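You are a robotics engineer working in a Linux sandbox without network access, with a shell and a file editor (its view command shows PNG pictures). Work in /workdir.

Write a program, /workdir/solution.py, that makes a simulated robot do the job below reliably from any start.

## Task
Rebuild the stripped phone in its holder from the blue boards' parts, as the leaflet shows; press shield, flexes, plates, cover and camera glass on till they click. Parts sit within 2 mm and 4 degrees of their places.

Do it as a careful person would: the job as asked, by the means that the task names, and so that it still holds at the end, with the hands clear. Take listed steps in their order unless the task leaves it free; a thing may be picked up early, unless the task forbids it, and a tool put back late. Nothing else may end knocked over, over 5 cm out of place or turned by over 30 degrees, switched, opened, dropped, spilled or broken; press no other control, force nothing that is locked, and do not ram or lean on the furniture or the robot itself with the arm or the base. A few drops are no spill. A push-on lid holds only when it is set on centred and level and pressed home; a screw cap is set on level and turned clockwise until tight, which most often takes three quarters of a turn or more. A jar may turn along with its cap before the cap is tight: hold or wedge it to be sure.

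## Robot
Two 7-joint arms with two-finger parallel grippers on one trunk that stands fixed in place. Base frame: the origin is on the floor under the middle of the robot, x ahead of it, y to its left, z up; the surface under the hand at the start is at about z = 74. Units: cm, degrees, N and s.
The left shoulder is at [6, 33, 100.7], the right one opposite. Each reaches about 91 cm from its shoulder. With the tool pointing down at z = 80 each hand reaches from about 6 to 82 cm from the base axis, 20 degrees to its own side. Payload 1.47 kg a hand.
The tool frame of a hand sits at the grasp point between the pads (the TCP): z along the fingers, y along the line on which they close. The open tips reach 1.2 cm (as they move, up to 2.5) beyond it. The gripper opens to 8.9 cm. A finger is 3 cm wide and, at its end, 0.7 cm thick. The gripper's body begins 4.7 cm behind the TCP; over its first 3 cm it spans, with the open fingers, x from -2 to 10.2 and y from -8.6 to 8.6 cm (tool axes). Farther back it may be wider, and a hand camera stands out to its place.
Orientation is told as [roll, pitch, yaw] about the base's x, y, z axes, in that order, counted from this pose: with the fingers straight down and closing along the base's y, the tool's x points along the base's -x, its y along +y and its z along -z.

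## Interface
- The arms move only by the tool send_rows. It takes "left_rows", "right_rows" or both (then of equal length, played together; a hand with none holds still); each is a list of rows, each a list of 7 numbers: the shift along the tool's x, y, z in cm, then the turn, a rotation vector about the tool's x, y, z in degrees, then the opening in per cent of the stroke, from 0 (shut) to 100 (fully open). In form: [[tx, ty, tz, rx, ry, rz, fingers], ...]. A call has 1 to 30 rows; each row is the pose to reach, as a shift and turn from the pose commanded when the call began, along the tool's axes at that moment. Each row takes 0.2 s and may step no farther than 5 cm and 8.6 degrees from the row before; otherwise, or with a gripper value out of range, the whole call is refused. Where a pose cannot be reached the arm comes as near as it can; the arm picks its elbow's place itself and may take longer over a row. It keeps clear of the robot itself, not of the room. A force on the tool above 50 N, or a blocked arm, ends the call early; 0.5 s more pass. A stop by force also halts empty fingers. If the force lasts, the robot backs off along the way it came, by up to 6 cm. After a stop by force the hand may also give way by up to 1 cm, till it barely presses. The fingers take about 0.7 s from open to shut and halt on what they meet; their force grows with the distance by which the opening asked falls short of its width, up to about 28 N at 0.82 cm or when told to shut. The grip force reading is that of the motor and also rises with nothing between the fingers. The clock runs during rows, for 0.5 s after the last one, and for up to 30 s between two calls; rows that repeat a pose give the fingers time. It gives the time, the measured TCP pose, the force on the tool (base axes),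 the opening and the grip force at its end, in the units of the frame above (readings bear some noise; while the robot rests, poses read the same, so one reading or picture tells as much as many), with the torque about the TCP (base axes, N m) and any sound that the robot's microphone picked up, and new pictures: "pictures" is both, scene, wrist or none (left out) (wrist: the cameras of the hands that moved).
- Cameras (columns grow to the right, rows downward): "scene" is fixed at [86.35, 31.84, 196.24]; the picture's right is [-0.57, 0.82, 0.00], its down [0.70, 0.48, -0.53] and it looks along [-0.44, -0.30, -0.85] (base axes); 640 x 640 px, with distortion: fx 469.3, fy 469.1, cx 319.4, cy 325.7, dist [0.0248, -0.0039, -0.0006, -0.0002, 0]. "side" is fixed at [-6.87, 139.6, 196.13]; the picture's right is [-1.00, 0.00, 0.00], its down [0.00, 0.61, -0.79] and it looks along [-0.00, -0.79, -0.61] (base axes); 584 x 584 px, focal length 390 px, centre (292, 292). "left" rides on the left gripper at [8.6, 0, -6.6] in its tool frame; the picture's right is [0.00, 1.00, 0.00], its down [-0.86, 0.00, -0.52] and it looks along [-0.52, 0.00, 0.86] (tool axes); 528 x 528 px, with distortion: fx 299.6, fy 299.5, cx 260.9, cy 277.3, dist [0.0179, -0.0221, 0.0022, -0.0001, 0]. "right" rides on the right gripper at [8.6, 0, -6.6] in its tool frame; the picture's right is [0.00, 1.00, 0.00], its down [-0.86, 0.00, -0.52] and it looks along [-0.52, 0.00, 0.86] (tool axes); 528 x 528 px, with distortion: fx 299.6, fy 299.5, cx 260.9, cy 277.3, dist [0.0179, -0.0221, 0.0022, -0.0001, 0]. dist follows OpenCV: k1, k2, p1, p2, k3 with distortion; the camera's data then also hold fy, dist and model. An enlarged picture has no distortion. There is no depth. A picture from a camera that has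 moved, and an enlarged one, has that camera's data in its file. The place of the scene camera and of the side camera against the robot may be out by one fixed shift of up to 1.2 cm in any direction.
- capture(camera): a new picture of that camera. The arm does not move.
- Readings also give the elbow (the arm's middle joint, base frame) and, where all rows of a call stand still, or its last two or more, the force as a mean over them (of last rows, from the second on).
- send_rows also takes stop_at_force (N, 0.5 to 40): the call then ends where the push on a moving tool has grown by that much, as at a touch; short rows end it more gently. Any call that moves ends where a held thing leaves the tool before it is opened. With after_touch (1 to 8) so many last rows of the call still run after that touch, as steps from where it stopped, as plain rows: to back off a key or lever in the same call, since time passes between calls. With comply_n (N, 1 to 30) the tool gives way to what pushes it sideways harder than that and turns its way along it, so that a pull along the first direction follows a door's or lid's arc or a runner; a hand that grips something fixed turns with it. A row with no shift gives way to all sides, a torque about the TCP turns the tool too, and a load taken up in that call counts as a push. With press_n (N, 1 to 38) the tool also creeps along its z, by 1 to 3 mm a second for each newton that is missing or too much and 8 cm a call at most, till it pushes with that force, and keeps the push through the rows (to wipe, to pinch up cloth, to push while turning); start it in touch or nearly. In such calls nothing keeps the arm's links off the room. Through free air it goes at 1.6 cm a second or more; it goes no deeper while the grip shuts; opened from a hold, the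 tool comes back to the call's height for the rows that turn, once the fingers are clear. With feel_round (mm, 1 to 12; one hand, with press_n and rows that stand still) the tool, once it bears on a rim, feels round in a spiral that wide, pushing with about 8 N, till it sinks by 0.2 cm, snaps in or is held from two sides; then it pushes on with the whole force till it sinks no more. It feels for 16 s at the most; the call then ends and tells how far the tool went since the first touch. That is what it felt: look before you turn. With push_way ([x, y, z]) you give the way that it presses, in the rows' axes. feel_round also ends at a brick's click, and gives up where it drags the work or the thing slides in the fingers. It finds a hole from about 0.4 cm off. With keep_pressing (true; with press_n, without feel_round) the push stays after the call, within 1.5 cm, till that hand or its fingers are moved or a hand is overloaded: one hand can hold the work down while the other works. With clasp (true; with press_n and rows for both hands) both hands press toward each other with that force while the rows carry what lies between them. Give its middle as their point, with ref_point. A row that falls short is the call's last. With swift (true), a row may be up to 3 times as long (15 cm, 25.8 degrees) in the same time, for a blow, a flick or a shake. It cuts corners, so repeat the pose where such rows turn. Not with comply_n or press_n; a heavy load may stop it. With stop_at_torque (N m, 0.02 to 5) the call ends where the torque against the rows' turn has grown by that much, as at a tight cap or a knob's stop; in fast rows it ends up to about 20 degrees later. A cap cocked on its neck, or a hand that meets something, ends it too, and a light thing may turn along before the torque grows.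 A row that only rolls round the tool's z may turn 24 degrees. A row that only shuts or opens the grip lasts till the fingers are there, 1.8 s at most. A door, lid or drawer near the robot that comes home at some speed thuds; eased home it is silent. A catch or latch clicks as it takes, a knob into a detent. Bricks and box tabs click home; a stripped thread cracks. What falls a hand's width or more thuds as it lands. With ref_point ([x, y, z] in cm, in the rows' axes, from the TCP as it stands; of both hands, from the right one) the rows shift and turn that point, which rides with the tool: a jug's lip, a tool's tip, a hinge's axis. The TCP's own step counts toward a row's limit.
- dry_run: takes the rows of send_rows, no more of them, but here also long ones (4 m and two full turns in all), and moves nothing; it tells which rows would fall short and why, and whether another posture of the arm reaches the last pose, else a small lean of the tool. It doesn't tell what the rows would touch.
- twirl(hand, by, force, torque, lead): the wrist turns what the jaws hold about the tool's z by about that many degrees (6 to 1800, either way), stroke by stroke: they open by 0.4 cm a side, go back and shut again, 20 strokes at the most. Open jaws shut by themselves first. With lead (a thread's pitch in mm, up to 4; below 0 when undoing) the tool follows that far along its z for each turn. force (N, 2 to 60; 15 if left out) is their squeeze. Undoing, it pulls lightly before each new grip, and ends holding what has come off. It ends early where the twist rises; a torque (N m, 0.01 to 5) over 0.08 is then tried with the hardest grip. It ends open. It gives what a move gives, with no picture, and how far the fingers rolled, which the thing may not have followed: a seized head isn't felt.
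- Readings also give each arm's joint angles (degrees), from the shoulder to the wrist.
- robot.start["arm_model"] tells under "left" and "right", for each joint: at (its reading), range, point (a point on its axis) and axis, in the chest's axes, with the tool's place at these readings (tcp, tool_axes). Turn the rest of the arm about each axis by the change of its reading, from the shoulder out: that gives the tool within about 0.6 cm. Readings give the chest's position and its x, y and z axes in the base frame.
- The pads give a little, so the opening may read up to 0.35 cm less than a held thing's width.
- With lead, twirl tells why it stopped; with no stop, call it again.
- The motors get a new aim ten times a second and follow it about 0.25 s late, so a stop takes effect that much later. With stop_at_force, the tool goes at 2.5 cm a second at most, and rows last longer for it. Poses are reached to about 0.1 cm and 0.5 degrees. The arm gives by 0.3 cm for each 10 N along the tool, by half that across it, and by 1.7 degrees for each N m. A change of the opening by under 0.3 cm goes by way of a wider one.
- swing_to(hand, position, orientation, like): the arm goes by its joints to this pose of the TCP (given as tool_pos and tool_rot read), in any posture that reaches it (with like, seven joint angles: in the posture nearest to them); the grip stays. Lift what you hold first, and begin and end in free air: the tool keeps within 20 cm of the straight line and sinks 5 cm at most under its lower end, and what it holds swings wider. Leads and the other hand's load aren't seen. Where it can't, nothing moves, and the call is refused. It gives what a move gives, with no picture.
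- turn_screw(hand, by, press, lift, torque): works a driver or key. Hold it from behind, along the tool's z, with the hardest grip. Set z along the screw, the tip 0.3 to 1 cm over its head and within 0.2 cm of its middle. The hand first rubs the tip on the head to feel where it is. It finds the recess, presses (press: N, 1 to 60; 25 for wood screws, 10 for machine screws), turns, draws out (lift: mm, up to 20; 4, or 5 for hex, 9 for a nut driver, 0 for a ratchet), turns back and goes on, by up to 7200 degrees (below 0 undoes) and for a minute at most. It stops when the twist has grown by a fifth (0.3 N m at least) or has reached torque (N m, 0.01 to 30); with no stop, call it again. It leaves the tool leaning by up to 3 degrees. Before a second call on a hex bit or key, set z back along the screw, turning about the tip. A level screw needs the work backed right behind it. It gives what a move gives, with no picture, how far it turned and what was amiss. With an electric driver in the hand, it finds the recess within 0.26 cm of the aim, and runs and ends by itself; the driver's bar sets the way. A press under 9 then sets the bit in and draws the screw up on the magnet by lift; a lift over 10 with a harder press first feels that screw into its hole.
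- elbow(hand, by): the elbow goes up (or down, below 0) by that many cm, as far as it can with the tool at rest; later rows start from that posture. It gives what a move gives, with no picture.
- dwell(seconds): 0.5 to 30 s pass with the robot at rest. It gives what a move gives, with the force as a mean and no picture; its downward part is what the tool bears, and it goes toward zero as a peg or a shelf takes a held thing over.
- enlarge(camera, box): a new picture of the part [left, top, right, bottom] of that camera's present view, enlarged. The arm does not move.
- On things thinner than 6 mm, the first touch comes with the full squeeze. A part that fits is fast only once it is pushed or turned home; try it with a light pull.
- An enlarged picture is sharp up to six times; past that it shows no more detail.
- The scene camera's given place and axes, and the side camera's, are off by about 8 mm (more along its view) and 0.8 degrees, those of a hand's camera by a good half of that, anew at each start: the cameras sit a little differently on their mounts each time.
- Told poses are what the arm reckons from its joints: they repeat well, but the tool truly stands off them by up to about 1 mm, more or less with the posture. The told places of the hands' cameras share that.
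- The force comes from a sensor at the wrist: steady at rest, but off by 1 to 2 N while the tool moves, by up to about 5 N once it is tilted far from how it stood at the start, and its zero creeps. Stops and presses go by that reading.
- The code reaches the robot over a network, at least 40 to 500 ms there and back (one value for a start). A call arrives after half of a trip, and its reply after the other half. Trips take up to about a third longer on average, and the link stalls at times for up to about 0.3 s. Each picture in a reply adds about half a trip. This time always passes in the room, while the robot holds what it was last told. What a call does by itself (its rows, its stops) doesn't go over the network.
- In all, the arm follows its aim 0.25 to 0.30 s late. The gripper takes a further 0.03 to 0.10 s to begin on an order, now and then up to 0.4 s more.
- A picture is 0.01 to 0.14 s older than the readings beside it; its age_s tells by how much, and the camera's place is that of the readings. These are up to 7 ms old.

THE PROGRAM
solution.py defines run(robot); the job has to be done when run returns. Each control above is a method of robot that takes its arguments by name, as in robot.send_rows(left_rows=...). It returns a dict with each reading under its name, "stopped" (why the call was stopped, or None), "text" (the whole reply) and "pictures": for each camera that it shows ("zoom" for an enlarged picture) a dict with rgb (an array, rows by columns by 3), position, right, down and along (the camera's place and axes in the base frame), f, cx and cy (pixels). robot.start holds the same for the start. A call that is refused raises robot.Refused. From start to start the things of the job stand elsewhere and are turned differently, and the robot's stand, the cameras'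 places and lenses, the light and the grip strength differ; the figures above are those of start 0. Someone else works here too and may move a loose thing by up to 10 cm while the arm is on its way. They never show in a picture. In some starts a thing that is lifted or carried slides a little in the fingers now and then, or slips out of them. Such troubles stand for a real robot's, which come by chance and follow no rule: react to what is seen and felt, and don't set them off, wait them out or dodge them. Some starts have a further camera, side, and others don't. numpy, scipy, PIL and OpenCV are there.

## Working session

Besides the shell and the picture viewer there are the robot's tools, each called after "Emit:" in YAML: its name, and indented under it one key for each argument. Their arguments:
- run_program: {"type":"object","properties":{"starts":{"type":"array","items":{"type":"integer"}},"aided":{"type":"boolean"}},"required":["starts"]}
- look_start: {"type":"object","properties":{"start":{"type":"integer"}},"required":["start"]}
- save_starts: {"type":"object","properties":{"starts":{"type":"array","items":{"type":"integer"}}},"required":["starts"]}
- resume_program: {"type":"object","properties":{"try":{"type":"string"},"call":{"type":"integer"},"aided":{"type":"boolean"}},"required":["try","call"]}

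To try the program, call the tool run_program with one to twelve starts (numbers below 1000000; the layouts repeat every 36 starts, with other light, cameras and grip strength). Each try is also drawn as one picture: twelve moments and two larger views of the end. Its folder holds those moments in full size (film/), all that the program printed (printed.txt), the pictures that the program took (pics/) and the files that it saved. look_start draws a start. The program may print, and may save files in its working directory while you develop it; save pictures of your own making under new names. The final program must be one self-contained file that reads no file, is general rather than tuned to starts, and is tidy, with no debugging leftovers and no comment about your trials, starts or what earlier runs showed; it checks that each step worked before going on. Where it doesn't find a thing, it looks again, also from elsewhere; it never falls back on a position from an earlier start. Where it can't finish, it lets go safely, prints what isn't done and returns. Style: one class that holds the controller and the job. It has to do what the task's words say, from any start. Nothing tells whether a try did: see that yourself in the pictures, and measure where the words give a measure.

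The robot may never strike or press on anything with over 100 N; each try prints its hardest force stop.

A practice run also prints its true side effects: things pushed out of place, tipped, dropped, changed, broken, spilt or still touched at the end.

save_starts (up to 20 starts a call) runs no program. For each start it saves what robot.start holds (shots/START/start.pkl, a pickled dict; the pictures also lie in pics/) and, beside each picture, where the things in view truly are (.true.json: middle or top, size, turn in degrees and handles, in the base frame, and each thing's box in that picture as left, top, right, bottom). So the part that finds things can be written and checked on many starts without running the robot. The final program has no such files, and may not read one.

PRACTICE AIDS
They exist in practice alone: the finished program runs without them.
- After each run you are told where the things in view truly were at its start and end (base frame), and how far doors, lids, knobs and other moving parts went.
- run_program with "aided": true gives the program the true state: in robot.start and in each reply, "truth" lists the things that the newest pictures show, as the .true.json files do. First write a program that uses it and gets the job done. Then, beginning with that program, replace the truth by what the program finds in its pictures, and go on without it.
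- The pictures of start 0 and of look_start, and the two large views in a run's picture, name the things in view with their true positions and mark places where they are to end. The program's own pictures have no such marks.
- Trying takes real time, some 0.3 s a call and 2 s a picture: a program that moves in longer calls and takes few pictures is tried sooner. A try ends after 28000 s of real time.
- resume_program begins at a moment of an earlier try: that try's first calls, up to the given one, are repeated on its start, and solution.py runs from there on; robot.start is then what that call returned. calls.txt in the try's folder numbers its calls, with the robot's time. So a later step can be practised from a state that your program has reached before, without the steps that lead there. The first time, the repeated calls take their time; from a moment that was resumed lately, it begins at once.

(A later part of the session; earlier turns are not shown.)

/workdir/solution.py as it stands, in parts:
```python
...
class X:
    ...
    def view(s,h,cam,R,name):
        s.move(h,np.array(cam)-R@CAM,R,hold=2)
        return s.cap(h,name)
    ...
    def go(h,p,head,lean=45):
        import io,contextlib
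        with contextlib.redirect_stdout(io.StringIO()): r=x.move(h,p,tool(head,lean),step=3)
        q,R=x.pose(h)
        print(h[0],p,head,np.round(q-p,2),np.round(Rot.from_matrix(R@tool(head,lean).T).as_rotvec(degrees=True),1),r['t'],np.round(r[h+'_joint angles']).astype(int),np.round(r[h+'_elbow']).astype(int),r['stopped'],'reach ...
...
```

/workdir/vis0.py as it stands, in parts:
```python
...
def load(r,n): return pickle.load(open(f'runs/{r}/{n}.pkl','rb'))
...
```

```bash
cd /workdir
cat > core.py <<'E'
"""Rebuilds a stripped phone in its holder from the parts on the two blue boards.

Each hand leans 45 degrees outward and grips with the low corner of its pads, which
puts its camera right above the part. Parts, phone and fingers are measured by fitting
their outlines to enlarged pictures; heights are taken by touch.

Poses are 4 x 4 matrices in cm. A thing's own axes: u along the phone toward its dock,
v across it toward the cameras' side, w up.
"""
from types import SimpleNamespace as Record

import cv2
import numpy as np
from scipy.ndimage import gaussian_filter1d, maximum_filter, maximum_filter1d
from scipy.spatial.transform import Rotation

SIDE = {"left": 1, "right": -1}
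STROKE = 8.88
LEAN = 45
TABLE = 74.0
BOARD_THICKNESS = 0.5
PEDESTAL = 0.8
FLOOR_HEIGHT = 1.65

# A shape is (u, v, length, breadth, corner radius, bottom, top); the first is the body.
# home: place on the board. seat: what the part rests on, and where.
# grip: (u, v, w) of the pads' corner. width: what lies between the pads.
# drop: how far above its seat the part is let go. clicks: where it is pressed.
PARTS = {
    "main board": dict(
        hand="left", home=(-3.0, -4.0), seat=("phone", -3.85, -0.8, 0), pocket=True,
        shapes=[(0, 0, 2.7, 3.6, 0.06, 0, 0.15), (-0.5, 0, 1.2, 1.6, 0.04, 0.15, 0.3),
                (0.95, 1.1, 0.64, 1.04, 0.15, 0.15, 0.3), (0.95, -1.1, 0.64, 1.04, 0.15, 0.15, 0.3)],
        grip=(0, 0.45, 0.04), width=2.7, drop=0.12),
    "dock board": dict(
        hand="right", home=(-6.6, -11.4), seat=("phone", 5.25, 0, 0), pocket=True,
        shapes=[(0, 0, 2.3, 1.6, 0.06, 0, 0.14), (-0.76, 0.3, 0.64, 1.04, 0.15, 0.14, 0.28),
                (0.77, 0, 0.74, 0.86, 0.15, 0.14, 0.45)],
        grip=(0, 0, 0.04), width=2.3, drop=0.19),
    "front camera": dict(
        hand="left", home=(0.0, -11.5), seat=("phone", -5.95, -2.05, 0), pocket=True,
        shapes=[(0, 0, 0.9, 0.9, 0.06, 0, 0.5), (0, 0, 0.7, 0.7, 0, 0.5, 0.5)],
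        grip=(0, 0, 0.24), width=0.9, drop=0.03),
    "ear speaker": dict(
        hand="left", home=(-4.2, -11.5), seat=("phone", -5.95, -0.2, 0), pocket=True,
        shapes=[(0, 0, 0.9, 1.5, 0.06, 0, 0.45)],
        grip=(0, 0.3, 0.24), width=0.9, drop=0.03),
    "wide camera": dict(
        hand="left", home=(4.2, -7.6), seat=("phone", -4.25, 1.95, 0), pocket=True,
        shapes=[(0, 0, 1.1, 1.1, 0.06, 0, 0.6), (0, 0, 0.8, 0.8, 0.4, 0.6, 0.75)],
        grip=(0, 0, 0.24), width=1.1, drop=0.03),
    "main camera": dict(
        hand="left", home=(4.2, -11.5), seat=("phone", -5.75, 1.95, 0), pocket=True,
        shapes=[(0, 0, 1.3, 1.3, 0.06, 0, 0.6), (0, 0, 1.0, 1.0, 0.5, 0.6, 0.75)],
        grip=(0, -0.48, 0.48), width=1.3, drop=0.2),
    "coin motor": dict(
        hand="right", home=(3.2, -11.4), seat=("phone", 4.61, 2.05, 0), pocket=True,
        shapes=[(0, 0, 0.98, 0.98, 0.49, 0, 0.4), (0, 0, 0.72, 0.72, 0.36, 0.4, 0.4)],
        grip=(0, 0, 0.16), width=0.98, drop=0.03),
    "headphone jack": dict(
        hand="right", home=(7.2, -11.4), seat=("phone", 5.87, 1.95, 0), pocket=True,
        shapes=[(0, 0, 1.1, 0.9, 0.06, 0, 0.5)],
        grip=(0, 0, 0.34), width=1.1, drop=0.09),
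    "speaker box": dict(
        hand="right", home=(-1.2, -11.4), seat=("phone", 5.25, -2.0, 0), pocket=True,
        shapes=[(0, 0, 2.3, 1.3, 0.06, 0, 0.5)],
        grip=(0, 0, 0.24), width=2.3, drop=0.03),
    "battery": dict(
        hand="right", home=(-5.2, -5.4), seat=("phone", 0.8, -0.35, 0), pocket=True,
        shapes=[(0, 0, 6.0, 4.6, 0.1, 0, 0.45)],
        grip=(0, -0.2, 0.17), width=6.0, drop=0.03),
    "chip shield": dict(
        hand="left", home=(3.0, -3.2), seat=("main board", -0.5, 0, 0.3),
        shapes=[(0, 0, 1.46, 1.86, 0.1, -0.15, 0.12)],
        grip=(0, 0.35, 0.0), width=1.46, drop=0.18, clicks=[(0, 0)]),
    "charging coil": dict(
        hand="right", home=(5.0, -6.1), seat=("battery", 0.85, -0.93, 0.45),
        shapes=[(0, 0, 3.4, 2.3, 0.3, 0, 0.1)],
        grip=(0, 0, -0.04), width=3.4, drop=0.08),
    "battery flex": dict(
        hand="right", home=(5.6, -1.1), seat=("main board", 1.82, -1.1, 0.45),
        shapes=[(0, 0, 2.2, 0.85, 0.1, 0, 0.1), (0.8, 0, 0.42, 0.62, 0.1, 0.1, 0.1)],
        grip=(0, 0, -0.02), width=2.2, drop=0.12, clicks=[(-0.87, 0)]),
    "long flex": dict(
        hand="right", home=(-4.0, 0.3), seat=("main board", 4.65, 1.1, 0.45),
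        shapes=[(0, 0, 7.85, 0.85, 0.1, 0, 0.1)],
        grip=(0, 0, -0.06), width=7.85, drop=0.12, clicks=[(-3.7, 0), (3.7, 0)]),
    "dock plate": dict(
        hand="left", home=(3.6, 4.0), seat=("phone", 5.3, 0, 0.62),
        shapes=[(0, 0, 2.4, 5.3, 0.25, 0, 0.16), (0.7, 1.14, 0.32, 0.32, 0.16, 0.16, 0.16),
                (0.7, -1.07, 0.32, 0.32, 0.16, 0.16, 0.16)],
        grip=(0, 0, -0.02), width=2.4, drop=0.05, clicks=[(0.6, 0)]),
    "board plate": dict(
        hand="left", home=(-2.2, 3.0), seat=("phone", -4.45, -0.65, 0.62),
        shapes=[(0, 0, 4.1, 3.9, 0.25, 0, 0.16), (-1.5, 1.62, 0.32, 0.32, 0.16, 0.16, 0.16),
                (-1.5, -0.53, 0.32, 0.32, 0.16, 0.16, 0.16)],
        grip=(0, 0, -0.02), width=4.1, drop=0.05, clicks=[(-1.4, 0.5)]),
    "back cover": dict(
        hand="right", home=(0.0, 8.5), seat=("phone", 0, 0, 0),
        shapes=[(0, 0, 13.6, 6.0, 0.6, 0, 0.93), (-4.98, 1.92, 2.96, 1.47, 0.2, 0.93, 0.93)],
        grip=(-6.63, 1.85, 0.45), width=0.34, drop=0.33, clicks=[(0, 0)]),
    "camera glass": dict(
        hand="left", home=(0.0, 10.55), seat=("back cover", -5.0, 1.95, 0.8),
        shapes=[(0, 0, 3.28, 1.78, 0.3, 0.13, 0.34)],
        grip=(0, 0, 0.15), width=3.28, drop=0.08, clicks=[(0, 0)]),
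}
BOARDS = {"left": (0, 0, 12.8, 27.8, 0.6, 0, 0), "right": (0, 0, 18.8, 27.8, 0.6, 0, 0)}
HOLDER = (0, 0, 16.5, 8.3, 0.6, -0.28, -0.28)
BEZEL = (0, 0, 14.47, 6.88, 1.0, -0.28, 0)
RIM = (0, 0, 13.11, 5.49, 0.6, 0, 0.22)
RIB_HEIGHT = 0.15
POCKET_PLAY = 0.06


def frame(x=0.0, y=0.0, z=0.0, rx=0.0, ry=0.0, rz=0.0):
    """The pose with this shift and this rotation vector, in degrees."""
    pose = np.eye(4)
    pose[:3, :3] = Rotation.from_rotvec([rx, ry, rz], degrees=True).as_matrix()
    pose[:3, 3] = x, y, z
    return pose


def between(start, end):
    """The shift and rotation vector that lead from start to end, in start's axes."""
    step = np.linalg.inv(start) @ end
    return np.r_[step[:3, 3], Rotation.from_matrix(step[:3, :3]).as_rotvec(degrees=True)]


def apply(pose, points):
    return np.asarray(points, float) @ pose[:3, :3].T + pose[:3, 3]


def yaw_of(pose):
    return np.degrees(np.arctan2(pose[1, 0], pose[0, 0]))


def level(pose, height=None):
    """The same place and heading without tilt, at another height if one is given."""
    return frame(*pose[:2, 3], pose[2, 3] if height is None else height, rz=yaw_of(pose))


def finger_length(gap):
    """How far the tips reach beyond the TCP; the fingers swing on an arc."""
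    return np.sqrt(30.25 - (gap / 2 - 0.894) ** 2) - 2.99


def corner(gap, lean=LEAN):
    """The level frame midway between the pads' low corners, in the tool's frame."""
    c, s = np.cos(np.radians(lean)), np.sin(np.radians(lean))
    return np.array([[0, c, s, -1.5], [1, 0, 0, 0], [0, s, -c, finger_length(gap)], [0, 0, 0, 1]])


def tool_for(place, gap, lean=LEAN):
    return place @ np.linalg.inv(corner(gap, lean))


def outline(shapes, inward=False, walls=False, sign=0, spacing=0.15):
    """Edge points as rows: place, normal, tangent, depth of the wall below, sign of contrast."""
    rows = []
    for u, v, length, breadth, radius, bottom, top in shapes:
        half = np.array([length, breadth]) / 2 - radius
        marks = []
        for angle in np.arange(4) * np.pi / 2:
            normal = np.round([np.cos(angle), np.sin(angle)])
            along = np.array([-normal[1], normal[0]])
            run = abs(along) @ half - 0.04
            if run > 0:
                for t in np.linspace(-run, run, max(int(2 * run / spacing), 8)):
                    marks.append((normal * (half + radius) + t * along, normal))
            if radius > 0.155:
                for turn in angle + np.radians([9, 27, 45, 63, 81]):
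                    ray = np.array([np.cos(turn), np.sin(turn)])
                    marks.append(((normal + along) * half + radius * ray, ray))
        for point, normal in marks:
            normal = -normal if inward else normal
            rows.append([u + point[0], v + point[1], top, *normal, 0, -normal[1], normal[0], 0,
                         (top - bottom) * walls, sign])
    return np.array(rows)


def finger_outline(gap):
    """The fingers' edges that the hand camera sees against the table, in the tool's frame."""
    length, rows = finger_length(gap), []
    c, s = np.cos(np.radians(38.5)), np.sin(np.radians(38.5))
    for side in (-1, 1):
        face, inward = side * (gap / 2 + 0.013), (0, -side, 0)
        rows += [(x, face, length - 0.089, *inward, 1, 0, 0) for x in np.linspace(-1.1, 1.1, 16)]
        rows += [(-1.49, face, length - z, *inward, 0, 0, 1) for z in np.linspace(0.5, 3.0, 16)]
        rows += [(1.142 + 0.4 * c, face + side * y, length - 0.348 + 0.4 * s, c, 0, s, 0, 1, 0)
                 for y in np.linspace(0.2, 0.45, 8)]
        rows += [(1.542, face + side * 0.667, length - z, 0, side, 0, 0, 0, 1) for z in np.linspace(0.5, 1.3, 6)]
    return np.c_[rows, np.zeros(len(rows)), np.ones(len(rows))]


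def moved(pose, edges):
    out = edges.copy()
    out[:, 0:3] = apply(pose, edges[:, 0:3])
    out[:, 3:6] = edges[:, 3:6] @ pose[:3, :3].T
    out[:, 6:9] = edges[:, 6:9] @ pose[:3, :3].T
    return out


def block(pose, shape, margin=0.0):
    """A shape as a box that hides what lies behind it: its middle's pose and half sizes."""
    u, v, length, breadth, _, bottom, top = shape
    return pose @ frame(u, v, (bottom + top) / 2), np.array([length / 2 + margin, breadth / 2 + margin, (top - bottom) / 2])


def hidden(points, eye, blocks):
    """Which points cannot be seen from the eye."""
    out = np.zeros(points.shape[:-1], bool)
    for pose, half in blocks:
        inverse = np.linalg.inv(pose)
        start = apply(inverse, points)
        way = apply(inverse, eye) - start + 1e-9
        a, b = (-half - start) / way, (half - start) / way
        out |= np.minimum(a, b).max(-1).clip(0) < np.maximum(a, b).min(-1).clip(None, 1)
    return out


def project(shot, points):
    local = apply(np.linalg.inv(shot.camera), points)
    x, y = (local[..., :2] / local[..., 2:].clip(0.1)).clip(-1.5, 1.5).T
    k1, k2, p1, p2, k3 = shot.dist
    r = x * x + y * y
    gain = 1 + r * (k1 + r * (k2 + r * k3))
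    warped = np.array([x * gain + 2 * p1 * x * y + p2 * (r + 2 * x * x), y * gain + p1 * (r + 2 * y * y) + 2 * p2 * x * y])
    return warped.T * shot.focal + shot.centre


def in_view(shot, pixels, margin=4):
    return ((pixels > margin) & (pixels < np.array(shot.image.shape[1::-1]) - 1 - margin)).all(-1)


def sample(image, pixels):
    pixels = pixels.astype(np.float32)
    return cv2.remap(image, pixels[..., 0], pixels[..., 1], cv2.INTER_LINEAR, borderMode=cv2.BORDER_REPLICATE)


def sight(shot, edges, pose, blocks):
    """Where a model's visible edges fall in a picture, and how they move with its pose."""
    eye = shot.camera[:3, 3]
    points, normals = edges[:, 0:3].copy(), edges[:, 3:6]
    facing = ((apply(np.linalg.inv(pose), eye) - points) * normals).sum(1) > 0
    points[:, 2] -= facing * edges[:, 9]
    seen = in_view(shot, project(shot, apply(pose, points)))
    seen &= ~hidden(apply(pose, points + 0.04 * normals + [0, 0, 0.01]), eye, [*shot.blocks, *blocks])
    points, edges = points[seen], edges[seen]
    pixels = project(shot, apply(pose, points))
    along = project(shot, apply(pose, points + 0.01 * edges[:, 6:9])) - pixels
    along /= np.linalg.norm(along, axis=1, keepdims=True)
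    across = along[:, ::-1] * [-1, 1]
    across *= np.sign(((project(shot, apply(pose, points + 0.01 * edges[:, 3:6])) - pixels) * across).sum(1))[:, None]
    slopes = np.stack([((project(shot, apply(pose @ frame(*step), points)) - pixels) * across).sum(1) / 1e-3
                       for step in 1e-3 * np.eye(6)], 1)
    return Record(shot=shot, pixels=pixels, along=along, across=across, slopes=slopes, sign=edges[:, 10], index=np.flatnonzero(seen))


def contrast(view, reach):
    """Edge strength at every half pixel along each edge point's normal, reach pixels to either side."""
    offsets = np.arange(-2 * reach - 8, 2 * reach + 9) / 2
    line = view.pixels[:, None] + offsets[:, None] * view.across[:, None]
    profile = sum(sample(view.shot.image, line + k * view.along[:, None]) for k in (-3, -1.5, 0, 1.5, 3)) / 5
    slope = 2 * gaussian_filter1d(profile, 2, axis=1, order=1)[:, 8:-8]
    signed = (view.sign[:, None] * slope.sum(2) / 1.7).clip(0)
    return np.where(view.sign[:, None] == 0, np.linalg.norm(slope, axis=2), signed)


def fit(shots, edges, guess, reach, spread, blocks=()):
    """Fits an edge model's pose to pictures; returns it with the share of edges that were found.

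    reach: how far to search in up to three of the six freedoms. spread: how far each may be off.
    """
    pose, reach, spread = guess, np.array(reach, float), np.array(spread, float)
    axes, free = np.flatnonzero(reach), np.flatnonzero(spread)

    def views():
        return [view for view in (sight(shot, edges, pose, blocks) for shot in shots) if len(view.pixels) > 5]

    for _ in range(2 if len(axes) else 0):
        seen = views()
        if not seen:
            return guess, 0.0
        slopes = np.vstack([view.slopes[:, axes] for view in seen])
        travel = abs(slopes).max(0) * reach[axes]
        counts = np.ceil(travel / 0.8).clip(1, 12).astype(int)
        steps = reach[axes] / counts
        grid = np.stack(np.meshgrid(*[np.arange(-n, n + 1) * s for n, s in zip(counts, steps)])).reshape(len(axes), -1)
        span = int(travel.sum()) + 2
        strength = np.vstack([contrast(view, span) for view in seen])
        strength = maximum_filter1d(strength / (strength + 0.03), 2 * int((travel / counts).max()) + 1, axis=1)
        cells = np.rint(2 * (slopes @ grid + span)).astype(int)
        change = np.zeros(6)
        change[axes] = grid[:, np.take_along_axis(strength, cells, 1).sum(0).argmax()]
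        pose = pose @ frame(*change)
        reach[axes] = np.minimum(3 * steps, reach[axes])

    for span in (4, 3, 3, 2, 2):
        seen = views()
        if not seen:
            return guess, 0.0
        slopes = np.vstack([view.slopes[:, free] for view in seen])
        strength = np.vstack([contrast(view, 12) for view in seen])
        offsets = np.arange(-24, 25) / 2
        peaks = (strength >= np.roll(strength, 1, 1)) & (strength > np.roll(strength, -1, 1)) & (abs(offsets) <= span)
        best = (peaks * strength * np.exp(-(offsets / span) ** 2)).argmax(1).clip(1, 47)
        before, peak, after = (strength[np.arange(len(best)), best + k] for k in (-1, 0, 1))
        gaps = offsets[best] + 0.25 * (before - after) / (before - 2 * peak + after - 1e-9)
        found = (abs(gaps) <= span + 0.5) & (peak > max(0.008, 3 * np.percentile(strength, 30)))
        gaps = np.where(found, gaps, 0)
        drift = between(guess, pose)[free]
        step = np.zeros(len(free))
        for _ in range(6):
            weights = found * peak / (peak + 0.03) / (1 + ((gaps - slopes @ step) / (0.25 * span)) ** 2)
            weights *= 150 * len(seen) / len(gaps)
            step = np.linalg.solve(slopes.T * weights @ slopes + np.diag(spread[free] ** -2),
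                                   slopes.T * weights @ gaps - drift / spread[free] ** 2)
        change = np.zeros(6)
        change[free] = step
        pose = pose @ frame(*change)
    return pose, float(np.mean(found & (abs(gaps - slopes @ step) < 1.5)))


def search(shots, edges, middle, span, yaws, scale):
    """Level poses within span of middle at which an edge model matches best, as (score, pose)."""
    ticks = np.arange(-span, span, 1 / scale)
    ground = np.dstack(np.meshgrid(ticks, ticks, [0.0])) + middle
    field, count = np.zeros(ground.shape[:2], complex), np.zeros(ground.shape[:2])
    for shot in shots:
        pixels = project(shot, ground)
        seen = in_view(shot, pixels) & ~hidden(ground, shot.camera[:3, 3], shot.blocks)
        blur = 0.5 * shot.focal[0] / (shot.camera[2, 3] - middle[2]) / scale
        image = sample(cv2.GaussianBlur(shot.image, (0, 0), blur), pixels)
        twice = ((cv2.Sobel(image, -1, 1, 0) + 1j * cv2.Sobel(image, -1, 0, 1)) ** 2).sum(2) / 64
        size = np.sqrt(abs(twice)) + 1e-9
        field += seen * twice / (size * (size + 0.02))
        count += seen
    field = (field / count.clip(1)).astype(np.complex64)
    radius = int(np.linalg.norm(edges[:, :2], axis=1).max() * scale) + 4
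    scores = []
    for yaw in yaws:
        turned = moved(frame(rz=yaw), edges)
        cells = np.rint(turned[:, :2] * scale).astype(int) + radius
        kernel = np.zeros((2 * radius + 1,) * 2, np.complex64)
        np.add.at(kernel, (cells[:, 1], cells[:, 0]), (turned[:, 3] + 1j * turned[:, 4]) ** 2 / len(edges))
        scores.append(sum(cv2.filter2D(f(field).copy(), -1, f(kernel).copy(), borderType=cv2.BORDER_CONSTANT)
                          for f in (np.real, np.imag)))
    score, turn = np.max(scores, 0), np.argmax(scores, 0)
    cells = np.argwhere(score == maximum_filter(score, scale + 1))
    cells = sorted(map(tuple, cells), key=lambda cell: -score[cell])[:30]
    return [(float(score[cell]), frame(*ground[cell], rz=yaws[turn[cell]])) for cell in cells]


class PhoneBuilder:
    """Moves the arms, measures with the hand cameras and does the job."""

    def __init__(self, robot):
        self.robot = robot
        self.reading = robot.start
        self.parts = {name: Record(**{"name": name, "pocket": False, "clicks": (), "pose": None, **entry})
                      for name, entry in PARTS.items()}
        self.aim = {hand: self.tool(hand) for hand in SIDE}
        self.opening = dict.fromkeys(SIDE, STROKE)
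        self.mount = {hand: np.linalg.inv(self.tool(hand)) @ self.camera_of(robot.start["pictures"][hand]) for hand in SIDE}
        self.correction = {hand: np.eye(4) for hand in SIDE}
        self.phone = {}
        self.floor = {}
        self.board = {}
        self.fitted = {"phone": np.eye(4)}
        self.active = None

    # Arms

    def tool(self, hand):
        pose = frame(*self.reading[hand + "_tool_pos"])
        turn = Rotation.from_euler("xyz", self.reading[hand + "_tool_rot"], degrees=True)
        pose[:3, :3] = turn.as_matrix() @ np.diag([-1, 1, -1])
        return pose

    def gap(self, hand):
        return self.reading[hand + "_finger_gap"]

    def tip(self, hand):
        return self.tool(hand) @ corner(self.gap(hand))

    def move(self, hand, *legs, **options):
        """Runs legs of (tool pose, opening in cm, cm a row); tells whether the last pose was reached."""
        path, here = [], self.aim[hand]
        for target, opening, pace in legs:
            way = between(here, target)
            count = int(max(1, np.ceil(np.linalg.norm(way[:3]) / pace - 1e-6), np.ceil(np.linalg.norm(way[3:]) / 8)))
            path += [(here @ frame(*(way * k / count)), opening) for k in range(1, count + 1)]
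            here = target
        for first in range(0, len(path), 30):
            chunk = path[first:first + 30]
            rows = [[*between(self.aim[hand], pose).tolist(), float(np.clip(100 * opening / STROKE, 0, 100))]
                    for pose, opening in chunk]
            self.reading = self.robot.send_rows(**{hand + "_rows": rows}, **options)
            self.aim[hand], self.opening[hand] = chunk[-1]
            if self.reading["stopped"] or "out of reach" in self.reading["text"]:
                self.aim[hand] = self.tool(hand)
                return False
        return True

    def settle(self, hand, target, tolerance=0.015):
        """Comes down on a pose again and again until the arm stands on it sideways."""
        for attempt in range(6):
            self.move(hand, (frame(z=0.2) @ target, self.opening[hand], 1), (target, self.opening[hand], 1))
            error = between(target, self.tool(hand))
            self.aim[hand] = target @ frame(*(0.7 * error))
            if np.linalg.norm((self.tool(hand) - target)[:2, 3]) < tolerance * (1 + attempt / 4):
                return

    def touch(self, hand, expected, leeway):
        """Lowers the fingers gently on a surface about expected high; returns its height or None."""
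        opening, tip = self.opening[hand], self.aim[hand] @ corner(self.gap(hand))
        near, beyond = (tool_for(level(tip, expected + d), self.gap(hand)) for d in (leeway, -leeway))
        if self.move(hand, (near, opening, 0.5), (beyond, opening, 0.1), stop_at_force=2):
            return None
        return self.tip(hand)[2, 3]

    def swing(self, hand, target):
        turn = Rotation.from_matrix(target[:3, :3] @ np.diag([-1, 1, -1])).as_euler("xyz", degrees=True)
        self.reading = self.robot.swing_to(hand=hand, position=target[:3, 3].tolist(), orientation=turn.tolist(),
                                           like=[15, 10, 0, 120, -30, 25, 40])
        self.aim[hand] = target

    def park(self, hand):
        opening = self.opening[hand]
        rest = tool_for(frame(52, 30 * SIDE[hand], TABLE + 16, rz=-90), opening, 31)
        self.move(hand, (frame(z=3) @ self.aim[hand], opening, 4), (rest, opening, 4.9))

    def use(self, hand):
        """Takes the other hand out of the way."""
        if self.active not in (None, hand):
            self.park(self.active)
        self.active = hand

    # Cameras

    @staticmethod
    def camera_of(picture):
        pose = frame(*picture["position"])
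        pose[:3, :3] = Rotation.from_matrix(np.stack([picture[k] for k in ("right", "down", "along")], 1)).as_matrix()
        return pose

    def shot(self, hand, picture):
        told = self.camera_of(picture)
        tool, gap = told @ np.linalg.inv(self.mount[hand]), self.gap(hand)
        length = finger_length(gap)
        blocks = [(tool @ frame(0, side * (gap / 2 + y), length - z), np.array(half)) for side in (-1, 1)
                  for y, z, half in ((0.34, 2.95, (1.58, 0.39, 3.0)), (0.9, 3.5, (0.95, 0.5, 3.0)), (0.9, 6.5, (1.9, 1.9, 2.3)))]
        return Record(image=np.sqrt(picture["rgb"].astype(np.float32) / 255), told=told, tool=tool, blocks=blocks,
                      camera=told @ self.correction[hand], dist=picture.get("dist", np.zeros(5)),
                      focal=np.array([picture["f"], picture.get("fy", picture["f"])]),
                      centre=np.array([picture["cx"], picture["cy"]]))

    def capture(self, hand):
        return self.shot(hand, self.robot.capture(camera=hand)["pictures"][hand])

    def look(self, hand, point, size):
        """An enlarged picture that shows a square of this size around a point."""
        lens = self.robot.start["pictures"][hand]
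        x, y, z = apply(np.linalg.inv(self.tool(hand) @ self.mount[hand] @ self.correction[hand]), point)
        width = lens["rgb"].shape[0]
        side = int(np.clip(size * lens["f"] / z, width / 6, width))
        left, top = (int(np.clip(c + lens["f"] * t / z - side / 2, 0, width - side)) for c, t in ((lens["cx"], x), (lens["cy"], y)))
        reply = self.robot.enlarge(camera=hand, box=[left, top, left + side, top + side])
        return self.shot(hand, reply["pictures"]["zoom"])

    def calibrate(self, hand):
        """Finds how the camera sits on its mount from the fingers' outline."""
        shot = self.look(hand, apply(self.tool(hand), [0, 0, 1.2]), self.gap(hand) + 4)
        shot.camera, shot.blocks = shot.told, []
        edges = moved(np.linalg.inv(self.mount[hand]), finger_outline(self.gap(hand)))
        pose, quality = fit([shot], edges, shot.told, (1, 1, 1, 0, 0, 0), (0.5, 0.5, 0.5, 0.1, 0.1, 0.4))
        self.correction[hand] = np.linalg.inv(pose) @ shot.told
        return quality > 0.6

    def board_outline(self, hand):
        edges = [outline([BOARDS[hand]], spacing=0.4)]
        edges += [moved(frame(*part.home, PEDESTAL), outline(part.shapes[:1], spacing=0.4))
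                  for part in self.parts.values() if part.hand == hand]
        return np.vstack(edges)

    def phone_outline(self):
        """The edges of the phone as far as it is built, and the boxes that hide some of them."""
        pockets = [(*part.seat[1:3], part.shapes[0][2] + POCKET_PLAY, part.shapes[0][3] + POCKET_PLAY, 0.1, 0, RIB_HEIGHT)
                   for part in self.parts.values() if part.pocket and part.name not in self.fitted]
        edges = np.vstack([outline([BEZEL], walls=True, sign=1), outline([HOLDER], spacing=0.4)]
                          + [outline([pocket], inward=True, walls=True, sign=1) for pocket in pockets])
        length, breadth = RIM[2:4]
        walls = [(s * (length / 2 + 0.1), 0, 0.2, breadth, 0, 0, RIM[6]) for s in (-1, 1)]
        walls += [(0, s * (breadth / 2 + 0.1), length, 0.2, 0, 0, RIM[6]) for s in (-1, 1)]
        boxes = [block(np.eye(4), wall) for wall in walls]
        boxes += [block(pose, self.parts[name].shapes[0], 0.04) for name, pose in self.fitted.items() if name != "phone"]
        return edges, boxes

    def measure_phone(self, hand, shot, blocks=(), reach=0.15, spread=(0.1, 0.1, 0.03, 0.02, 0.02, 0.3)):
        edges, boxes = self.phone_outline()
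        guess = self.phone[hand]
        boxes = [(guess @ pose, half) for pose, half in boxes]
        pose, quality = fit([shot], edges, guess, (reach, reach, 0, 0, 0, 6 * reach), spread, [*boxes, *blocks])
        if quality > 0.5:
            self.phone[hand] = pose
        return quality > 0.5

    # The job

    def survey(self, hand):
        """Calibrates a hand's camera and finds its board and the phone."""
        self.swing(hand, tool_for(frame(60, 18 * SIDE[hand], TABLE + 21, rz=-90), 5, 31))
        self.move(hand, (self.aim[hand], 5, 1), (self.aim[hand], 5, 1))
        self.calibrate(hand)
        shot = self.capture(hand)
        yaws = np.arange(-136, -43, 2)
        edges = self.board_outline(hand)
        _, pose = search([shot], edges, [68, 18 * SIDE[hand], TABLE + 0.8], 36, yaws, 4)[0]
        pose = level(pose, TABLE + BOARD_THICKNESS)
        self.board[hand], _ = fit([shot], edges, pose, (0.6, 0.6, 0, 0, 0, 2), (1, 1, 0, 0, 0, 3))
        edges = self.phone_outline()[0]
        _, pose = search([shot], edges, [72, 5, TABLE + FLOOR_HEIGHT], 25, yaws, 6)[0]
        self.phone[hand], _ = fit([shot], edges, pose, (0.4, 0.4, 0, 0, 0, 2), (1, 1, 0, 0, 0, 3))
        for part in self.parts.values():
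            if part.hand == hand:
                part.pose = self.board[hand] @ frame(*part.home, PEDESTAL)

    def study_phone(self, hand):
        """Measures the phone from close by and takes the height of its floor by touch."""
        self.use(hand)
        above = level(self.phone[hand]) @ frame(0.8, -0.3, 2)
        self.move(hand, (tool_for(frame(z=4) @ above, 1), 1, 4.9), (tool_for(above, 1), 1, 2))
        shot = self.look(hand, self.phone[hand][:3, 3], 18)
        self.measure_phone(hand, shot, reach=0.4, spread=(0.5, 0.5, 0.3, 0.5, 0.5, 2))
        self.floor[hand] = self.touch(hand, self.phone[hand][2, 3], 0.3)
        self.move(hand, (tool_for(above, 1), 1, 2))

    def seat_of(self, part):
        """The part's place in the phone's frame."""
        return self.fitted[part.seat[0]] @ frame(*part.seat[1:])

    def travel(self, hand, target, opening, pace=4.9):
        """Goes over to a tool pose that is clear of everything, by way of the greater height."""
        here = self.aim[hand]
        self.move(hand, (frame(z=max(target[2, 3] - here[2, 3], 0)) @ here, opening, 2),
                  (frame(z=0.6) @ target, opening, pace), (target, opening, 0.3))

    def pick(self, part):
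        """Measures a part where it lies and lifts it; returns its pose in the tool's frame."""
        hand, width = part.hand, part.width
        wide = min(width + 0.8, STROKE)
        self.travel(hand, tool_for(level(part.pose @ frame(*part.grip), TABLE + 3.3), width), wide)
        size = max(part.shapes[0][2:4]) + 2
        shot = self.look(hand, part.pose[:3, 3], size)
        part.pose, quality = fit([shot], outline(part.shapes), part.pose, (0.5, 0.5, 0, 0, 0, 4), (1, 1, 0, 0, 0, 5))
        grip = part.pose @ frame(*part.grip)
        self.move(hand, (tool_for(level(grip, TABLE + 3.0), width), wide, 1))
        ground = self.touch(hand, part.pose[2, 3] - PEDESTAL, 0.2)
        part.pose = level(part.pose, ground + PEDESTAL)
        target = tool_for(part.pose @ frame(*part.grip), width)
        squeeze = width - 0.3
        self.move(hand, (frame(z=-0.25) @ target, wide, 1), (target, wide, 1), (target, wide, 1))
        self.move(hand, (target, squeeze, 1))
        held = np.linalg.inv(self.tool(hand)) @ part.pose
        self.move(hand, (frame(z=0.6) @ target, squeeze, 0.3), (frame(z=1.8) @ target, squeeze, 1))
        return held

    def place(self, part, held):
        hand, squeeze = part.hand, self.opening[part.hand]

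        def tool_at(height):
            seat = self.seat_of(part)
            return level(self.phone[hand] @ seat, self.floor[hand] + seat[2, 3] + height) @ np.linalg.inv(held)

        self.travel(hand, tool_at(1.0 - part.shapes[0][5] - 0.8 * self.seat_of(part)[2, 3]), squeeze, 3)
        middle = (self.tool(hand) @ held)[:3, 3]
        shot = self.look(hand, middle, max(max(part.shapes[0][2:4]) + 3.5, 7))
        pose, quality = fit([shot], outline(part.shapes), shot.tool @ held, (0.2, 0.3, 0, 0, 0, 3), (0.1, 0.3, 0, 0, 0, 2))
        held = np.linalg.inv(shot.tool) @ pose
        self.measure_phone(hand, shot, [block(pose, part.shapes[0], 0.05)])
        self.settle(hand, tool_at(part.drop + 0.2))
        target = tool_at(part.drop)
        self.move(hand, (target, squeeze, 1))
        ajar = part.width + 0.15
        self.move(hand, (target, ajar, 1))
        self.move(hand, (frame(z=1.2) @ target, ajar, 0.6), (frame(z=1.6) @ target, min(ajar + 2, STROKE), 1))

    def inspect(self, part):
        hand = part.hand
        seat = self.seat_of(part)
        shot = self.look(hand, (self.phone[hand] @ seat)[:3, 3], max(max(part.shapes[0][2:4]) + 3.5, 7))
        pose, quality = fit([shot], outline(part.shapes), self.phone[hand] @ seat, (0.2, 0.2, 0, 0, 0, 3), (0.2, 0.2, 0.1, 0, 0, 3))
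        self.fitted[part.name] = np.linalg.inv(self.phone[hand]) @ pose
        self.measure_phone(hand, shot)
        self.fitted[part.name] = level(np.linalg.inv(self.phone[hand]) @ pose, seat[2, 3])
        return between(self.phone[hand] @ seat, pose)

    def fit_part(self, part):
        self.use(part.hand)
        self.place(part, self.pick(part))
        self.inspect(part)

    def prepare(self):
        for hand in SIDE:
            self.survey(hand)
        self.active = "left"
        for hand in ("right", "left"):
            self.study_phone(hand)

    def work(self):
        self.prepare()
        for part in self.parts.values():
            self.fit_part(part)


def run(robot):
    PhoneBuilder(robot).work()
E
cat > dev.py <<'E'

# ---------------- debugging harness ----------------
import pickle, base64, time, zlib
np.set_printoptions(suppress=True, linewidth=200, precision=3)
_fit = fit; _n = [0]; TAG = ['']
def overlay(shot, edges, pose, blocks):
    im = np.ascontiguousarray((shot.image ** 1.5 * 255).astype('u1')[..., ::-1])
    v = sight(shot, edges, pose, blocks)
    im = cv2.resize(im, None, fx=2, fy=2, interpolation=cv2.INTER_CUBIC)
    for p in v.pixels: cv2.circle(im, tuple(np.rint((p * 2 + .5) * 16).astype(int)), 20, (0, 0, 255), -1, cv2.LINE_AA, 4)
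    return im
def fit(shots, edges, guess, reach, spread, blocks=()):
    pose, q = _fit(shots, edges, guess, reach, spread, blocks); _n[0] += 1
    name = f'f{_n[0]:03d}_{TAG[0]}'
    print(f'  fit {name} q={q:.2f} d={between(guess, pose)} at {pose[:3,3]} {yaw_of(pose):.2f}')
    cv2.imwrite(name + '.jpg', np.hstack([overlay(s, edges, pose, blocks) for s in shots]), [1, 88])
    ss = [{**vars(s), 'image': np.rint(s.image ** 2 * 255).astype('u1')} for s in shots]
    pickle.dump((ss, edges, guess, reach, spread, blocks, pose, q), open(name + '.pkl', 'wb'))
    return pose, q
USUAL = ('t:', 'left_', 'right_', 'chest')
class Spy:
    def __init__(s, robot, n=0): s._r = robot; s.start = robot.start; s.Refused = robot.Refused; s.n = n
    def __getattr__(s, k):
        f = getattr(s._r, k)
        def g(**kw):
            r = f(**kw); s.n += 1
            if k in ('capture', 'enlarge'): return r
            h = kw.get('hand') or ('left' if 'left_rows' in kw else 'right')
            o = Record(reading=r); T = PhoneBuilder.tool(o, h) @ corner(r[h + '_finger_gap'])
            e = between(level(T), T)[3:5]
            print(f"#{s.n} t{r['t']} {h[0]} tip {T[:3,3]} yaw {yaw_of(T):.1f} tilt {e.round(1)} gap {r[h+'_finger_gap']} {r[h+'_gripper_force']}N F {r[h+'_ft_force']}", r['stopped'] or '', *[l[:260] for l in r['text'].split('\n') if l and not l.startswith(USUAL)])
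            return r
        return g
KEEP = ('aim', 'opening', 'mount', 'correction', 'phone', 'floor', 'board', 'fitted', 'active')
class Dev(PhoneBuilder):
    def __init__(s, robot):
        st = pickle.loads(zlib.decompress(base64.b64decode(STATE))) if STATE else None
        spy = Spy(robot, st['n'] if st else 0)
        if st: spy.start = {**robot.start, 'pictures': {h: {**p, 'rgb': np.zeros((528, 528, 3), 'u1')} for h, p in st['lens'].items()}}
        super().__init__(spy)
        if st:
            for k, v in st['vars'].items(): setattr(s, k, v)
            for n, p in st['poses'].items(): s.parts[n].pose = p
    def save(s, name):
        st = dict(n=s.robot.n, vars={k: v for k, v in vars(s).items() if k not in ('robot', 'reading', 'parts')}, poses={n: p.pose for n, p in s.parts.items()},
                  lens={h: {k: v for k, v in s.robot.start['pictures'][h].items() if k != 'rgb'} for h in SIDE})
        pickle.dump(st, open(f'state_{s.robot.n:03d}.pkl', 'wb')); print(f'== {name}: state {s.robot.n} t={s.reading["t"]}')
    def fit_part(s, part):
        s.save(part.name); TAG[0] = part.name.replace(' ', '_'); return super().fit_part(part)
    def inspect(s, part, *a, **k):
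        r = super().inspect(part, *a, **k); print('RESULT', part.name, r); return r
    def snap(s, hand, point, size, name):
        sh = s.look(hand, point, size); cv2.imwrite(name + '.png', (sh.image ** 1.5 * 255).astype('u1')[..., ::-1]); return sh
E
cat > mk.py <<'E'
# python3 mk.py            -> final program
# python3 mk.py main.py [state.pkl] -> debug build with that run()
import sys,base64,zlib
s=open('core.py').read()
if len(sys.argv)>1:
    st=base64.b64encode(zlib.compress(open(sys.argv[2],'rb').read())).decode() if len(sys.argv)>2 else ''
    s+=f'\nSTATE={st!r}\n'+open('dev.py').read()+'\n'+open(sys.argv[1]).read()
open('solution.py','w').write(s); compile(s,'solution.py','exec')
E
cat > tmp/t1.py <<'E'
import sys; sys.path.insert(0,'/workdir')
exec(open('/workdir/core.py').read()); STATE=''; exec(open('/workdir/dev.py').read())
import os; os.makedirs('tmp/o',exist_ok=True)
L=lambda r,n: pickle.load(open(f'/workdir/runs/{r}_start0/{n}.pkl','rb'))
B=PhoneBuilder(Record(start=pickle.load(open('shots/0/start.pkl','rb')))); os.chdir('tmp/o')
print(between(np.eye(4),B.mount['left']))
def S(r,n,h):
    p=L(r,n); B.reading={h+'_finger_gap':p.get('gap',8.88)}; return B.shot(h,p)
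for n in ('f100','f75z','f50z','f30z'):
    sh=S('009',n,'right'); sh.blocks=[]; t=time.time()
    e=moved(np.linalg.inv(B.mount['right']),finger_outline(B.gap('right')))
    pose,q=fit([sh],e,sh.told,(1,1,1,0,0,0),(.5,.5,.5,.1,.1,.4)); print(between(pose,sh.told),time.time()-t)
    if n=='f50z': c=np.linalg.inv(pose)@sh.told
B.correction['right']=c; B.correction['left']=frame(.6,-.15,.35,.02,-.34,0)
for h,n in (('right','rb'),('left','lb')):
    sh=S('003',n,h); t=time.time(); e=B.board_outline(h); r=search([sh],e,[68,18*SIDE[h],74.8],36,np.arange(-136,-43,2),4); print([(round(s,2),p[:2,3],round(yaw_of(p))) for s,p in r[:3]],time.time()-t)
    B.board[h],q=fit([sh],e,level(r[0][1],74.5),(.6,.6,0,0,0,2),(1,1,0,0,0,3))
    e=B.phone_outline()[0]; r=search([sh],e,[72,5,75.65],25,np.arange(-136,-43,2),6); print([(round(s,2),p[:2,3],round(yaw_of(p))) for s,p in r[:3]],time.time()-t)
for nm,k in zip(PARTS,'board dock front ear wide main motor jack speaker battery shield coil bflex long dplate bplate cover glass'.split()):
    p=B.parts[nm]; TAG[0]=k; sh=S('007' if p.hand=='left' else '006',k+'_topz',p.hand); t=time.time()
    fit([sh],outline(p.shapes),B.board[p.hand]@frame(*p.home,.8),(.5,.5,0,0,0,4),(1,1,0,0,0,5))
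print(time.time()-t)
TAG[0]='phone'; B.phone['right']=frame(74.5,-1.4,75.65,rz=-89)
for n in ('phone0_all','phone1_all','phone2_all','phone3_all'): B.measure_phone('right',S('006',n,'right'),reach=.4,spread=(.5,.5,.3,.5,.5,2))
E
python3 tmp/t1.py
```

```text
[  8.56    0.14   -6.61  -24.442 -24.442  87.582]
  fit f001_ q=1.00 d=[-0.215 -0.072 -0.501 -0.005  0.009 -0.069] at [ 53.755 -13.713  93.742] -89.80
[ 0.215  0.073  0.501  0.005 -0.009  0.069] 0.0795755386352539
  fit f002_ q=1.00 d=[-0.212 -0.07  -0.48   0.011  0.032 -0.084] at [ 53.753 -13.726  93.711] -89.79
[ 0.212  0.07   0.48  -0.011 -0.032  0.084] 0.04730963706970215
  fit f003_ q=1.00 d=[-0.214 -0.068 -0.448  0.011  0.025 -0.105] at [ 53.752 -13.724  93.679] -89.76
[ 0.214  0.068  0.448 -0.011 -0.025  0.105] 0.0465085506439209
  fit f004_ q=1.00 d=[-0.215 -0.081 -0.537  0.006  0.034 -0.09 ] at [ 53.762 -13.724  93.769] -89.78
[ 0.214  0.081  0.537 -0.006 -0.034  0.09 ] 0.039867401123046875
[(0.57, array([ 75. , -25.5]), -78), (0.22, array([ 80.  , -24.25]), -78), (0.22, array([ 70.25, -26.25]), -78)] 0.4806811809539795
  fit f005_ q=0.93 d=[-0.202 -0.247  0.     0.     0.    -0.068] at [ 74.716 -25.354  74.5  ] -78.07
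[(0.28, array([74.333, -1.333]), -90), (0.2, array([74.333, -2.667]), -90), (0.18, array([74.333, -4.   ]), -90)] 1.1015877723693848
[(0.55, array([65.25, 17.25]), -84), (0.24, array([76., 33.]), -90), (0.21, array([69.25, 17.75]), -84)] 0.42490172386169434
  fit f006_ q=0.97 d=[-0.143 -0.134  0.     0.     0.     0.892] at [65.101 17.378 74.5  ] -83.11
[(0.52, array([74.5  , -1.333]), -90), (0.31, array([72.833, -1.333]), -90), (0.27, array([74.5,  0. ]), -90)] 0.9884364604949951
  fit f007_board q=0.99 d=[ 0.041 -0.046  0.     0.     0.     0.085] at [60.729 19.831 75.3  ] -83.02
  fit f008_dock q=0.64 d=[ 0.013  0.098  0.     0.     0.    -0.09 ] at [ 62.296 -21.246  75.3  ] -78.16
  fit f009_front q=1.00 d=[ 0.047 -0.049  0.     0.     0.     0.021] at [53.642 15.946 75.3  ] -83.09
  fit f010_ear q=0.72 d=[ 0.057 -0.107  0.     0.     0.     0.106] at [53.081 20.099 75.3  ] -83.00
  fit f011_wide q=1.00 d=[ 0.028 -0.059  0.     0.     0.     0.09 ] at [58.005 12.262 75.3  ] -83.02
  fit f012_main q=0.87 d=[ 0.044 -0.054  0.     0.     0.     0.041] at [54.14  11.779 75.3  ] -83.07
  fit f013_motor q=0.55 d=[-0.021  0.049  0.     0.     0.     0.004] at [ 64.267 -30.811  75.3  ] -78.06
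  fit f014_jack q=1.00 d=[-0.015  0.034  0.     0.     0.    -0.257] at [ 65.081 -34.734  75.3  ] -78.32
  fit f015_speaker q=1.00 d=[-0.011  0.071  0.     0.     0.    -0.126] at [ 63.381 -26.512  75.3  ] -78.19
  fit f016_battery q=0.79 d=[ 0.06   0.059  0.     0.     0.    -0.131] at [ 68.428 -21.429  75.3  ] -78.20
  fit f017_shield q=1.00 d=[ 0.033 -0.076  0.     0.     0.    -0.033] at [62.213 13.974 75.3  ] -83.14
  fit f018_coil q=1.00 d=[ 0.008  0.067  0.     0.     0.    -0.216] at [ 69.849 -31.501  75.3  ] -78.28
  fit f019_bflex q=0.97 d=[ 0.007  0.041  0.     0.     0.    -0.244] at [ 74.839 -31.059  75.3  ] -78.31
  fit f020_long q=1.00 d=[ 0.04   0.076  0.     0.     0.    -0.107] at [ 74.265 -21.402  75.3  ] -78.17
  fit f021_dplate q=1.00 d=[ 0.045 -0.059  0.     0.     0.     0.009] at [69.451 14.233 75.3  ] -83.10
  fit f022_bplate q=0.72 d=[ 0.025 -0.07   0.     0.     0.    -0.088] at [67.75 19.89 75.3 ] -83.20
  fit f023_cover q=0.66 d=[ 0.089  0.048  0.     0.     0.    -0.064] at [ 83.098 -23.674  75.3  ] -78.13
  fit f024_glass q=0.84 d=[ 0.017 -0.118  0.     0.     0.    -0.2  ] at [75.46  18.613 75.3  ] -83.31
0.03632807731628418
  fit f025_phone q=1.00 d=[ 0.09   0.061  0.023  0.094 -0.234 -0.943] at [74.562 -1.489 75.673] -89.94
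  fit f026_phone q=1.00 d=[-0.012 -0.022 -0.059  0.108  0.006  0.008] at [74.541 -1.477 75.614] -89.93
  fit f027_phone q=1.00 d=[ 0.014 -0.004  0.008 -0.002 -0.123  0.018] at [74.536 -1.49  75.622] -89.92
  fit f028_phone q=1.00 d=[ 0.012 -0.022  0.031 -0.023  0.044 -0.056] at [74.514 -1.502 75.653] -89.97
```

```bash
cd /workdir; cat > tmp/m.py <<'E'
exec(open('/workdir/core.py').read()); import pickle,glob
np.set_printoptions(suppress=True,precision=3,linewidth=200)
for pat in ('006_start0/*_top','007_start0/*_top','008_start0/*_ob','009_start0/f100'):
  for f in sorted(glob.glob(f'runs/{pat}.pkl'))[::3]:
    p=pickle.load(open(f,'rb')); q,R=p['tool']; T=np.eye(4); T[:3,:3]=R; T[:3,3]=q
    print(f,p.get('hand'),between(T,PhoneBuilder.camera_of(p)), q)
for i in range(6):
    B=PhoneBuilder(Record(start=pickle.load(open(f'shots/{i}/start.pkl','rb')))); print([between(np.eye(4),B.mount[h]) for h in SIDE])
ims=[cv2.resize(cv2.imread(glob.glob(f'tmp/o/f*_{k}.jpg')[0]),(600,600),interpolation=cv2.INTER_AREA) for k in 'dock ear motor battery bplate cover'.split()]
cv2.imwrite('tmp/a.png',np.vstack([np.hstack(ims[:3]),np.hstack(ims[3:])]))
E
python3 tmp/m.py
```

```text
runs/006_start0/battery_top.pkl right [  8.66   -0.003  -6.637 -24.404 -24.356  87.56 ] [ 64.54 -22.24  80.37]
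runs/006_start0/bplate_top.pkl left [  8.744   0.069  -6.559 -24.408 -24.376  87.526] [37.54 28.06 83.11]
runs/006_start0/dock_top.pkl right [  8.707  -0.001  -6.597 -24.405 -24.376  87.561] [ 58.43 -22.09  80.43]
runs/006_start0/front_top.pkl left [  8.729   0.098  -6.579 -24.42  -24.362  87.52 ] [37.55 28.56 83.  ]
runs/006_start0/long_top.pkl right [  8.741  -0.003  -6.588 -24.357 -24.404  87.521] [ 70.32 -22.21  80.41]
runs/006_start0/shield_top.pkl left [  8.749   0.069  -6.568 -24.402 -24.366  87.533] [37.55 28.05 83.11]
runs/007_start0/board_top.pkl left [  8.702  -0.137  -6.56  -24.451 -24.412  87.569] [56.83 19.29 80.37]
runs/007_start0/ear_top.pkl left [  8.694  -0.096  -6.608 -24.285 -24.4    87.492] [49.23 19.53 80.44]
runs/007_start0/main_top.pkl left [  8.727  -0.114  -6.568 -24.429 -24.409  87.508] [50.2  11.2  80.43]
runs/008_start0/battery_ob.pkl right [  8.608   0.005  -6.605 -24.43  -24.332  87.533] [ 61.49 -22.85  82.7 ]
runs/008_start0/bplate_ob.pkl left [  8.604   0.119  -6.561 -24.417 -24.371  87.511] [60.72 18.96 82.49]
runs/008_start0/dock_ob.pkl right [  8.605  -0.007  -6.584 -24.442 -24.456  87.516] [ 55.34 -22.75  82.64]
runs/008_start0/front_ob.pkl left [  8.574   0.117  -6.58  -24.418 -24.357  87.531] [46.65 14.99 82.62]
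runs/008_start0/long_ob.pkl right [  8.61   -0.036  -6.595 -24.429 -24.318  87.519] [ 67.26 -22.85  82.42]
runs/008_start0/ph0_ob.pkl right [  8.61   -0.001  -6.619 -24.465 -24.418  87.538] [66.9  -6.48 82.61]
runs/008_start0/shield_ob.pkl left [  8.575   0.107  -6.581 -24.429 -24.354  87.551] [55.22 13.06 82.35]
runs/009_start0/f100.pkl right [  8.674   0.006  -6.6   -24.321 -24.361  87.554] [ 50.02 -13.96  82.98]
[array([  8.56 ,   0.14 ,  -6.61 , -24.442, -24.442,  87.582]), array([  8.63 ,   0.02 ,  -6.63 , -24.418, -24.455,  87.552])]
[array([  8.61 ,   0.12 ,  -6.6  , -24.475, -24.324,  87.605]), array([  8.61 ,   0.02 ,  -6.64 , -24.435, -24.363,  87.641])]
[array([  8.753,  -0.017,  -6.599, -24.485, -24.457,  87.526]), array([  8.65 ,   0.055,  -6.62 , -24.385, -24.418,  87.512])]
[array([  8.741,   0.13 ,  -6.555, -24.398, -24.384,  87.676]), array([  8.61 ,   0.03 ,  -6.64 , -24.345, -24.435,  87.661])]
[array([  8.63 ,  -0.16 ,  -6.62 , -24.412, -24.445,  87.584]), array([  8.662,  -0.042,  -6.635, -24.462, -24.43 ,  87.541])]
[array([  8.54 ,   0.052,  -6.61 , -24.416, -24.503,  87.491]), array([  8.58 ,  -0.01 ,  -6.66 , -24.431, -24.496,  87.501])]
```

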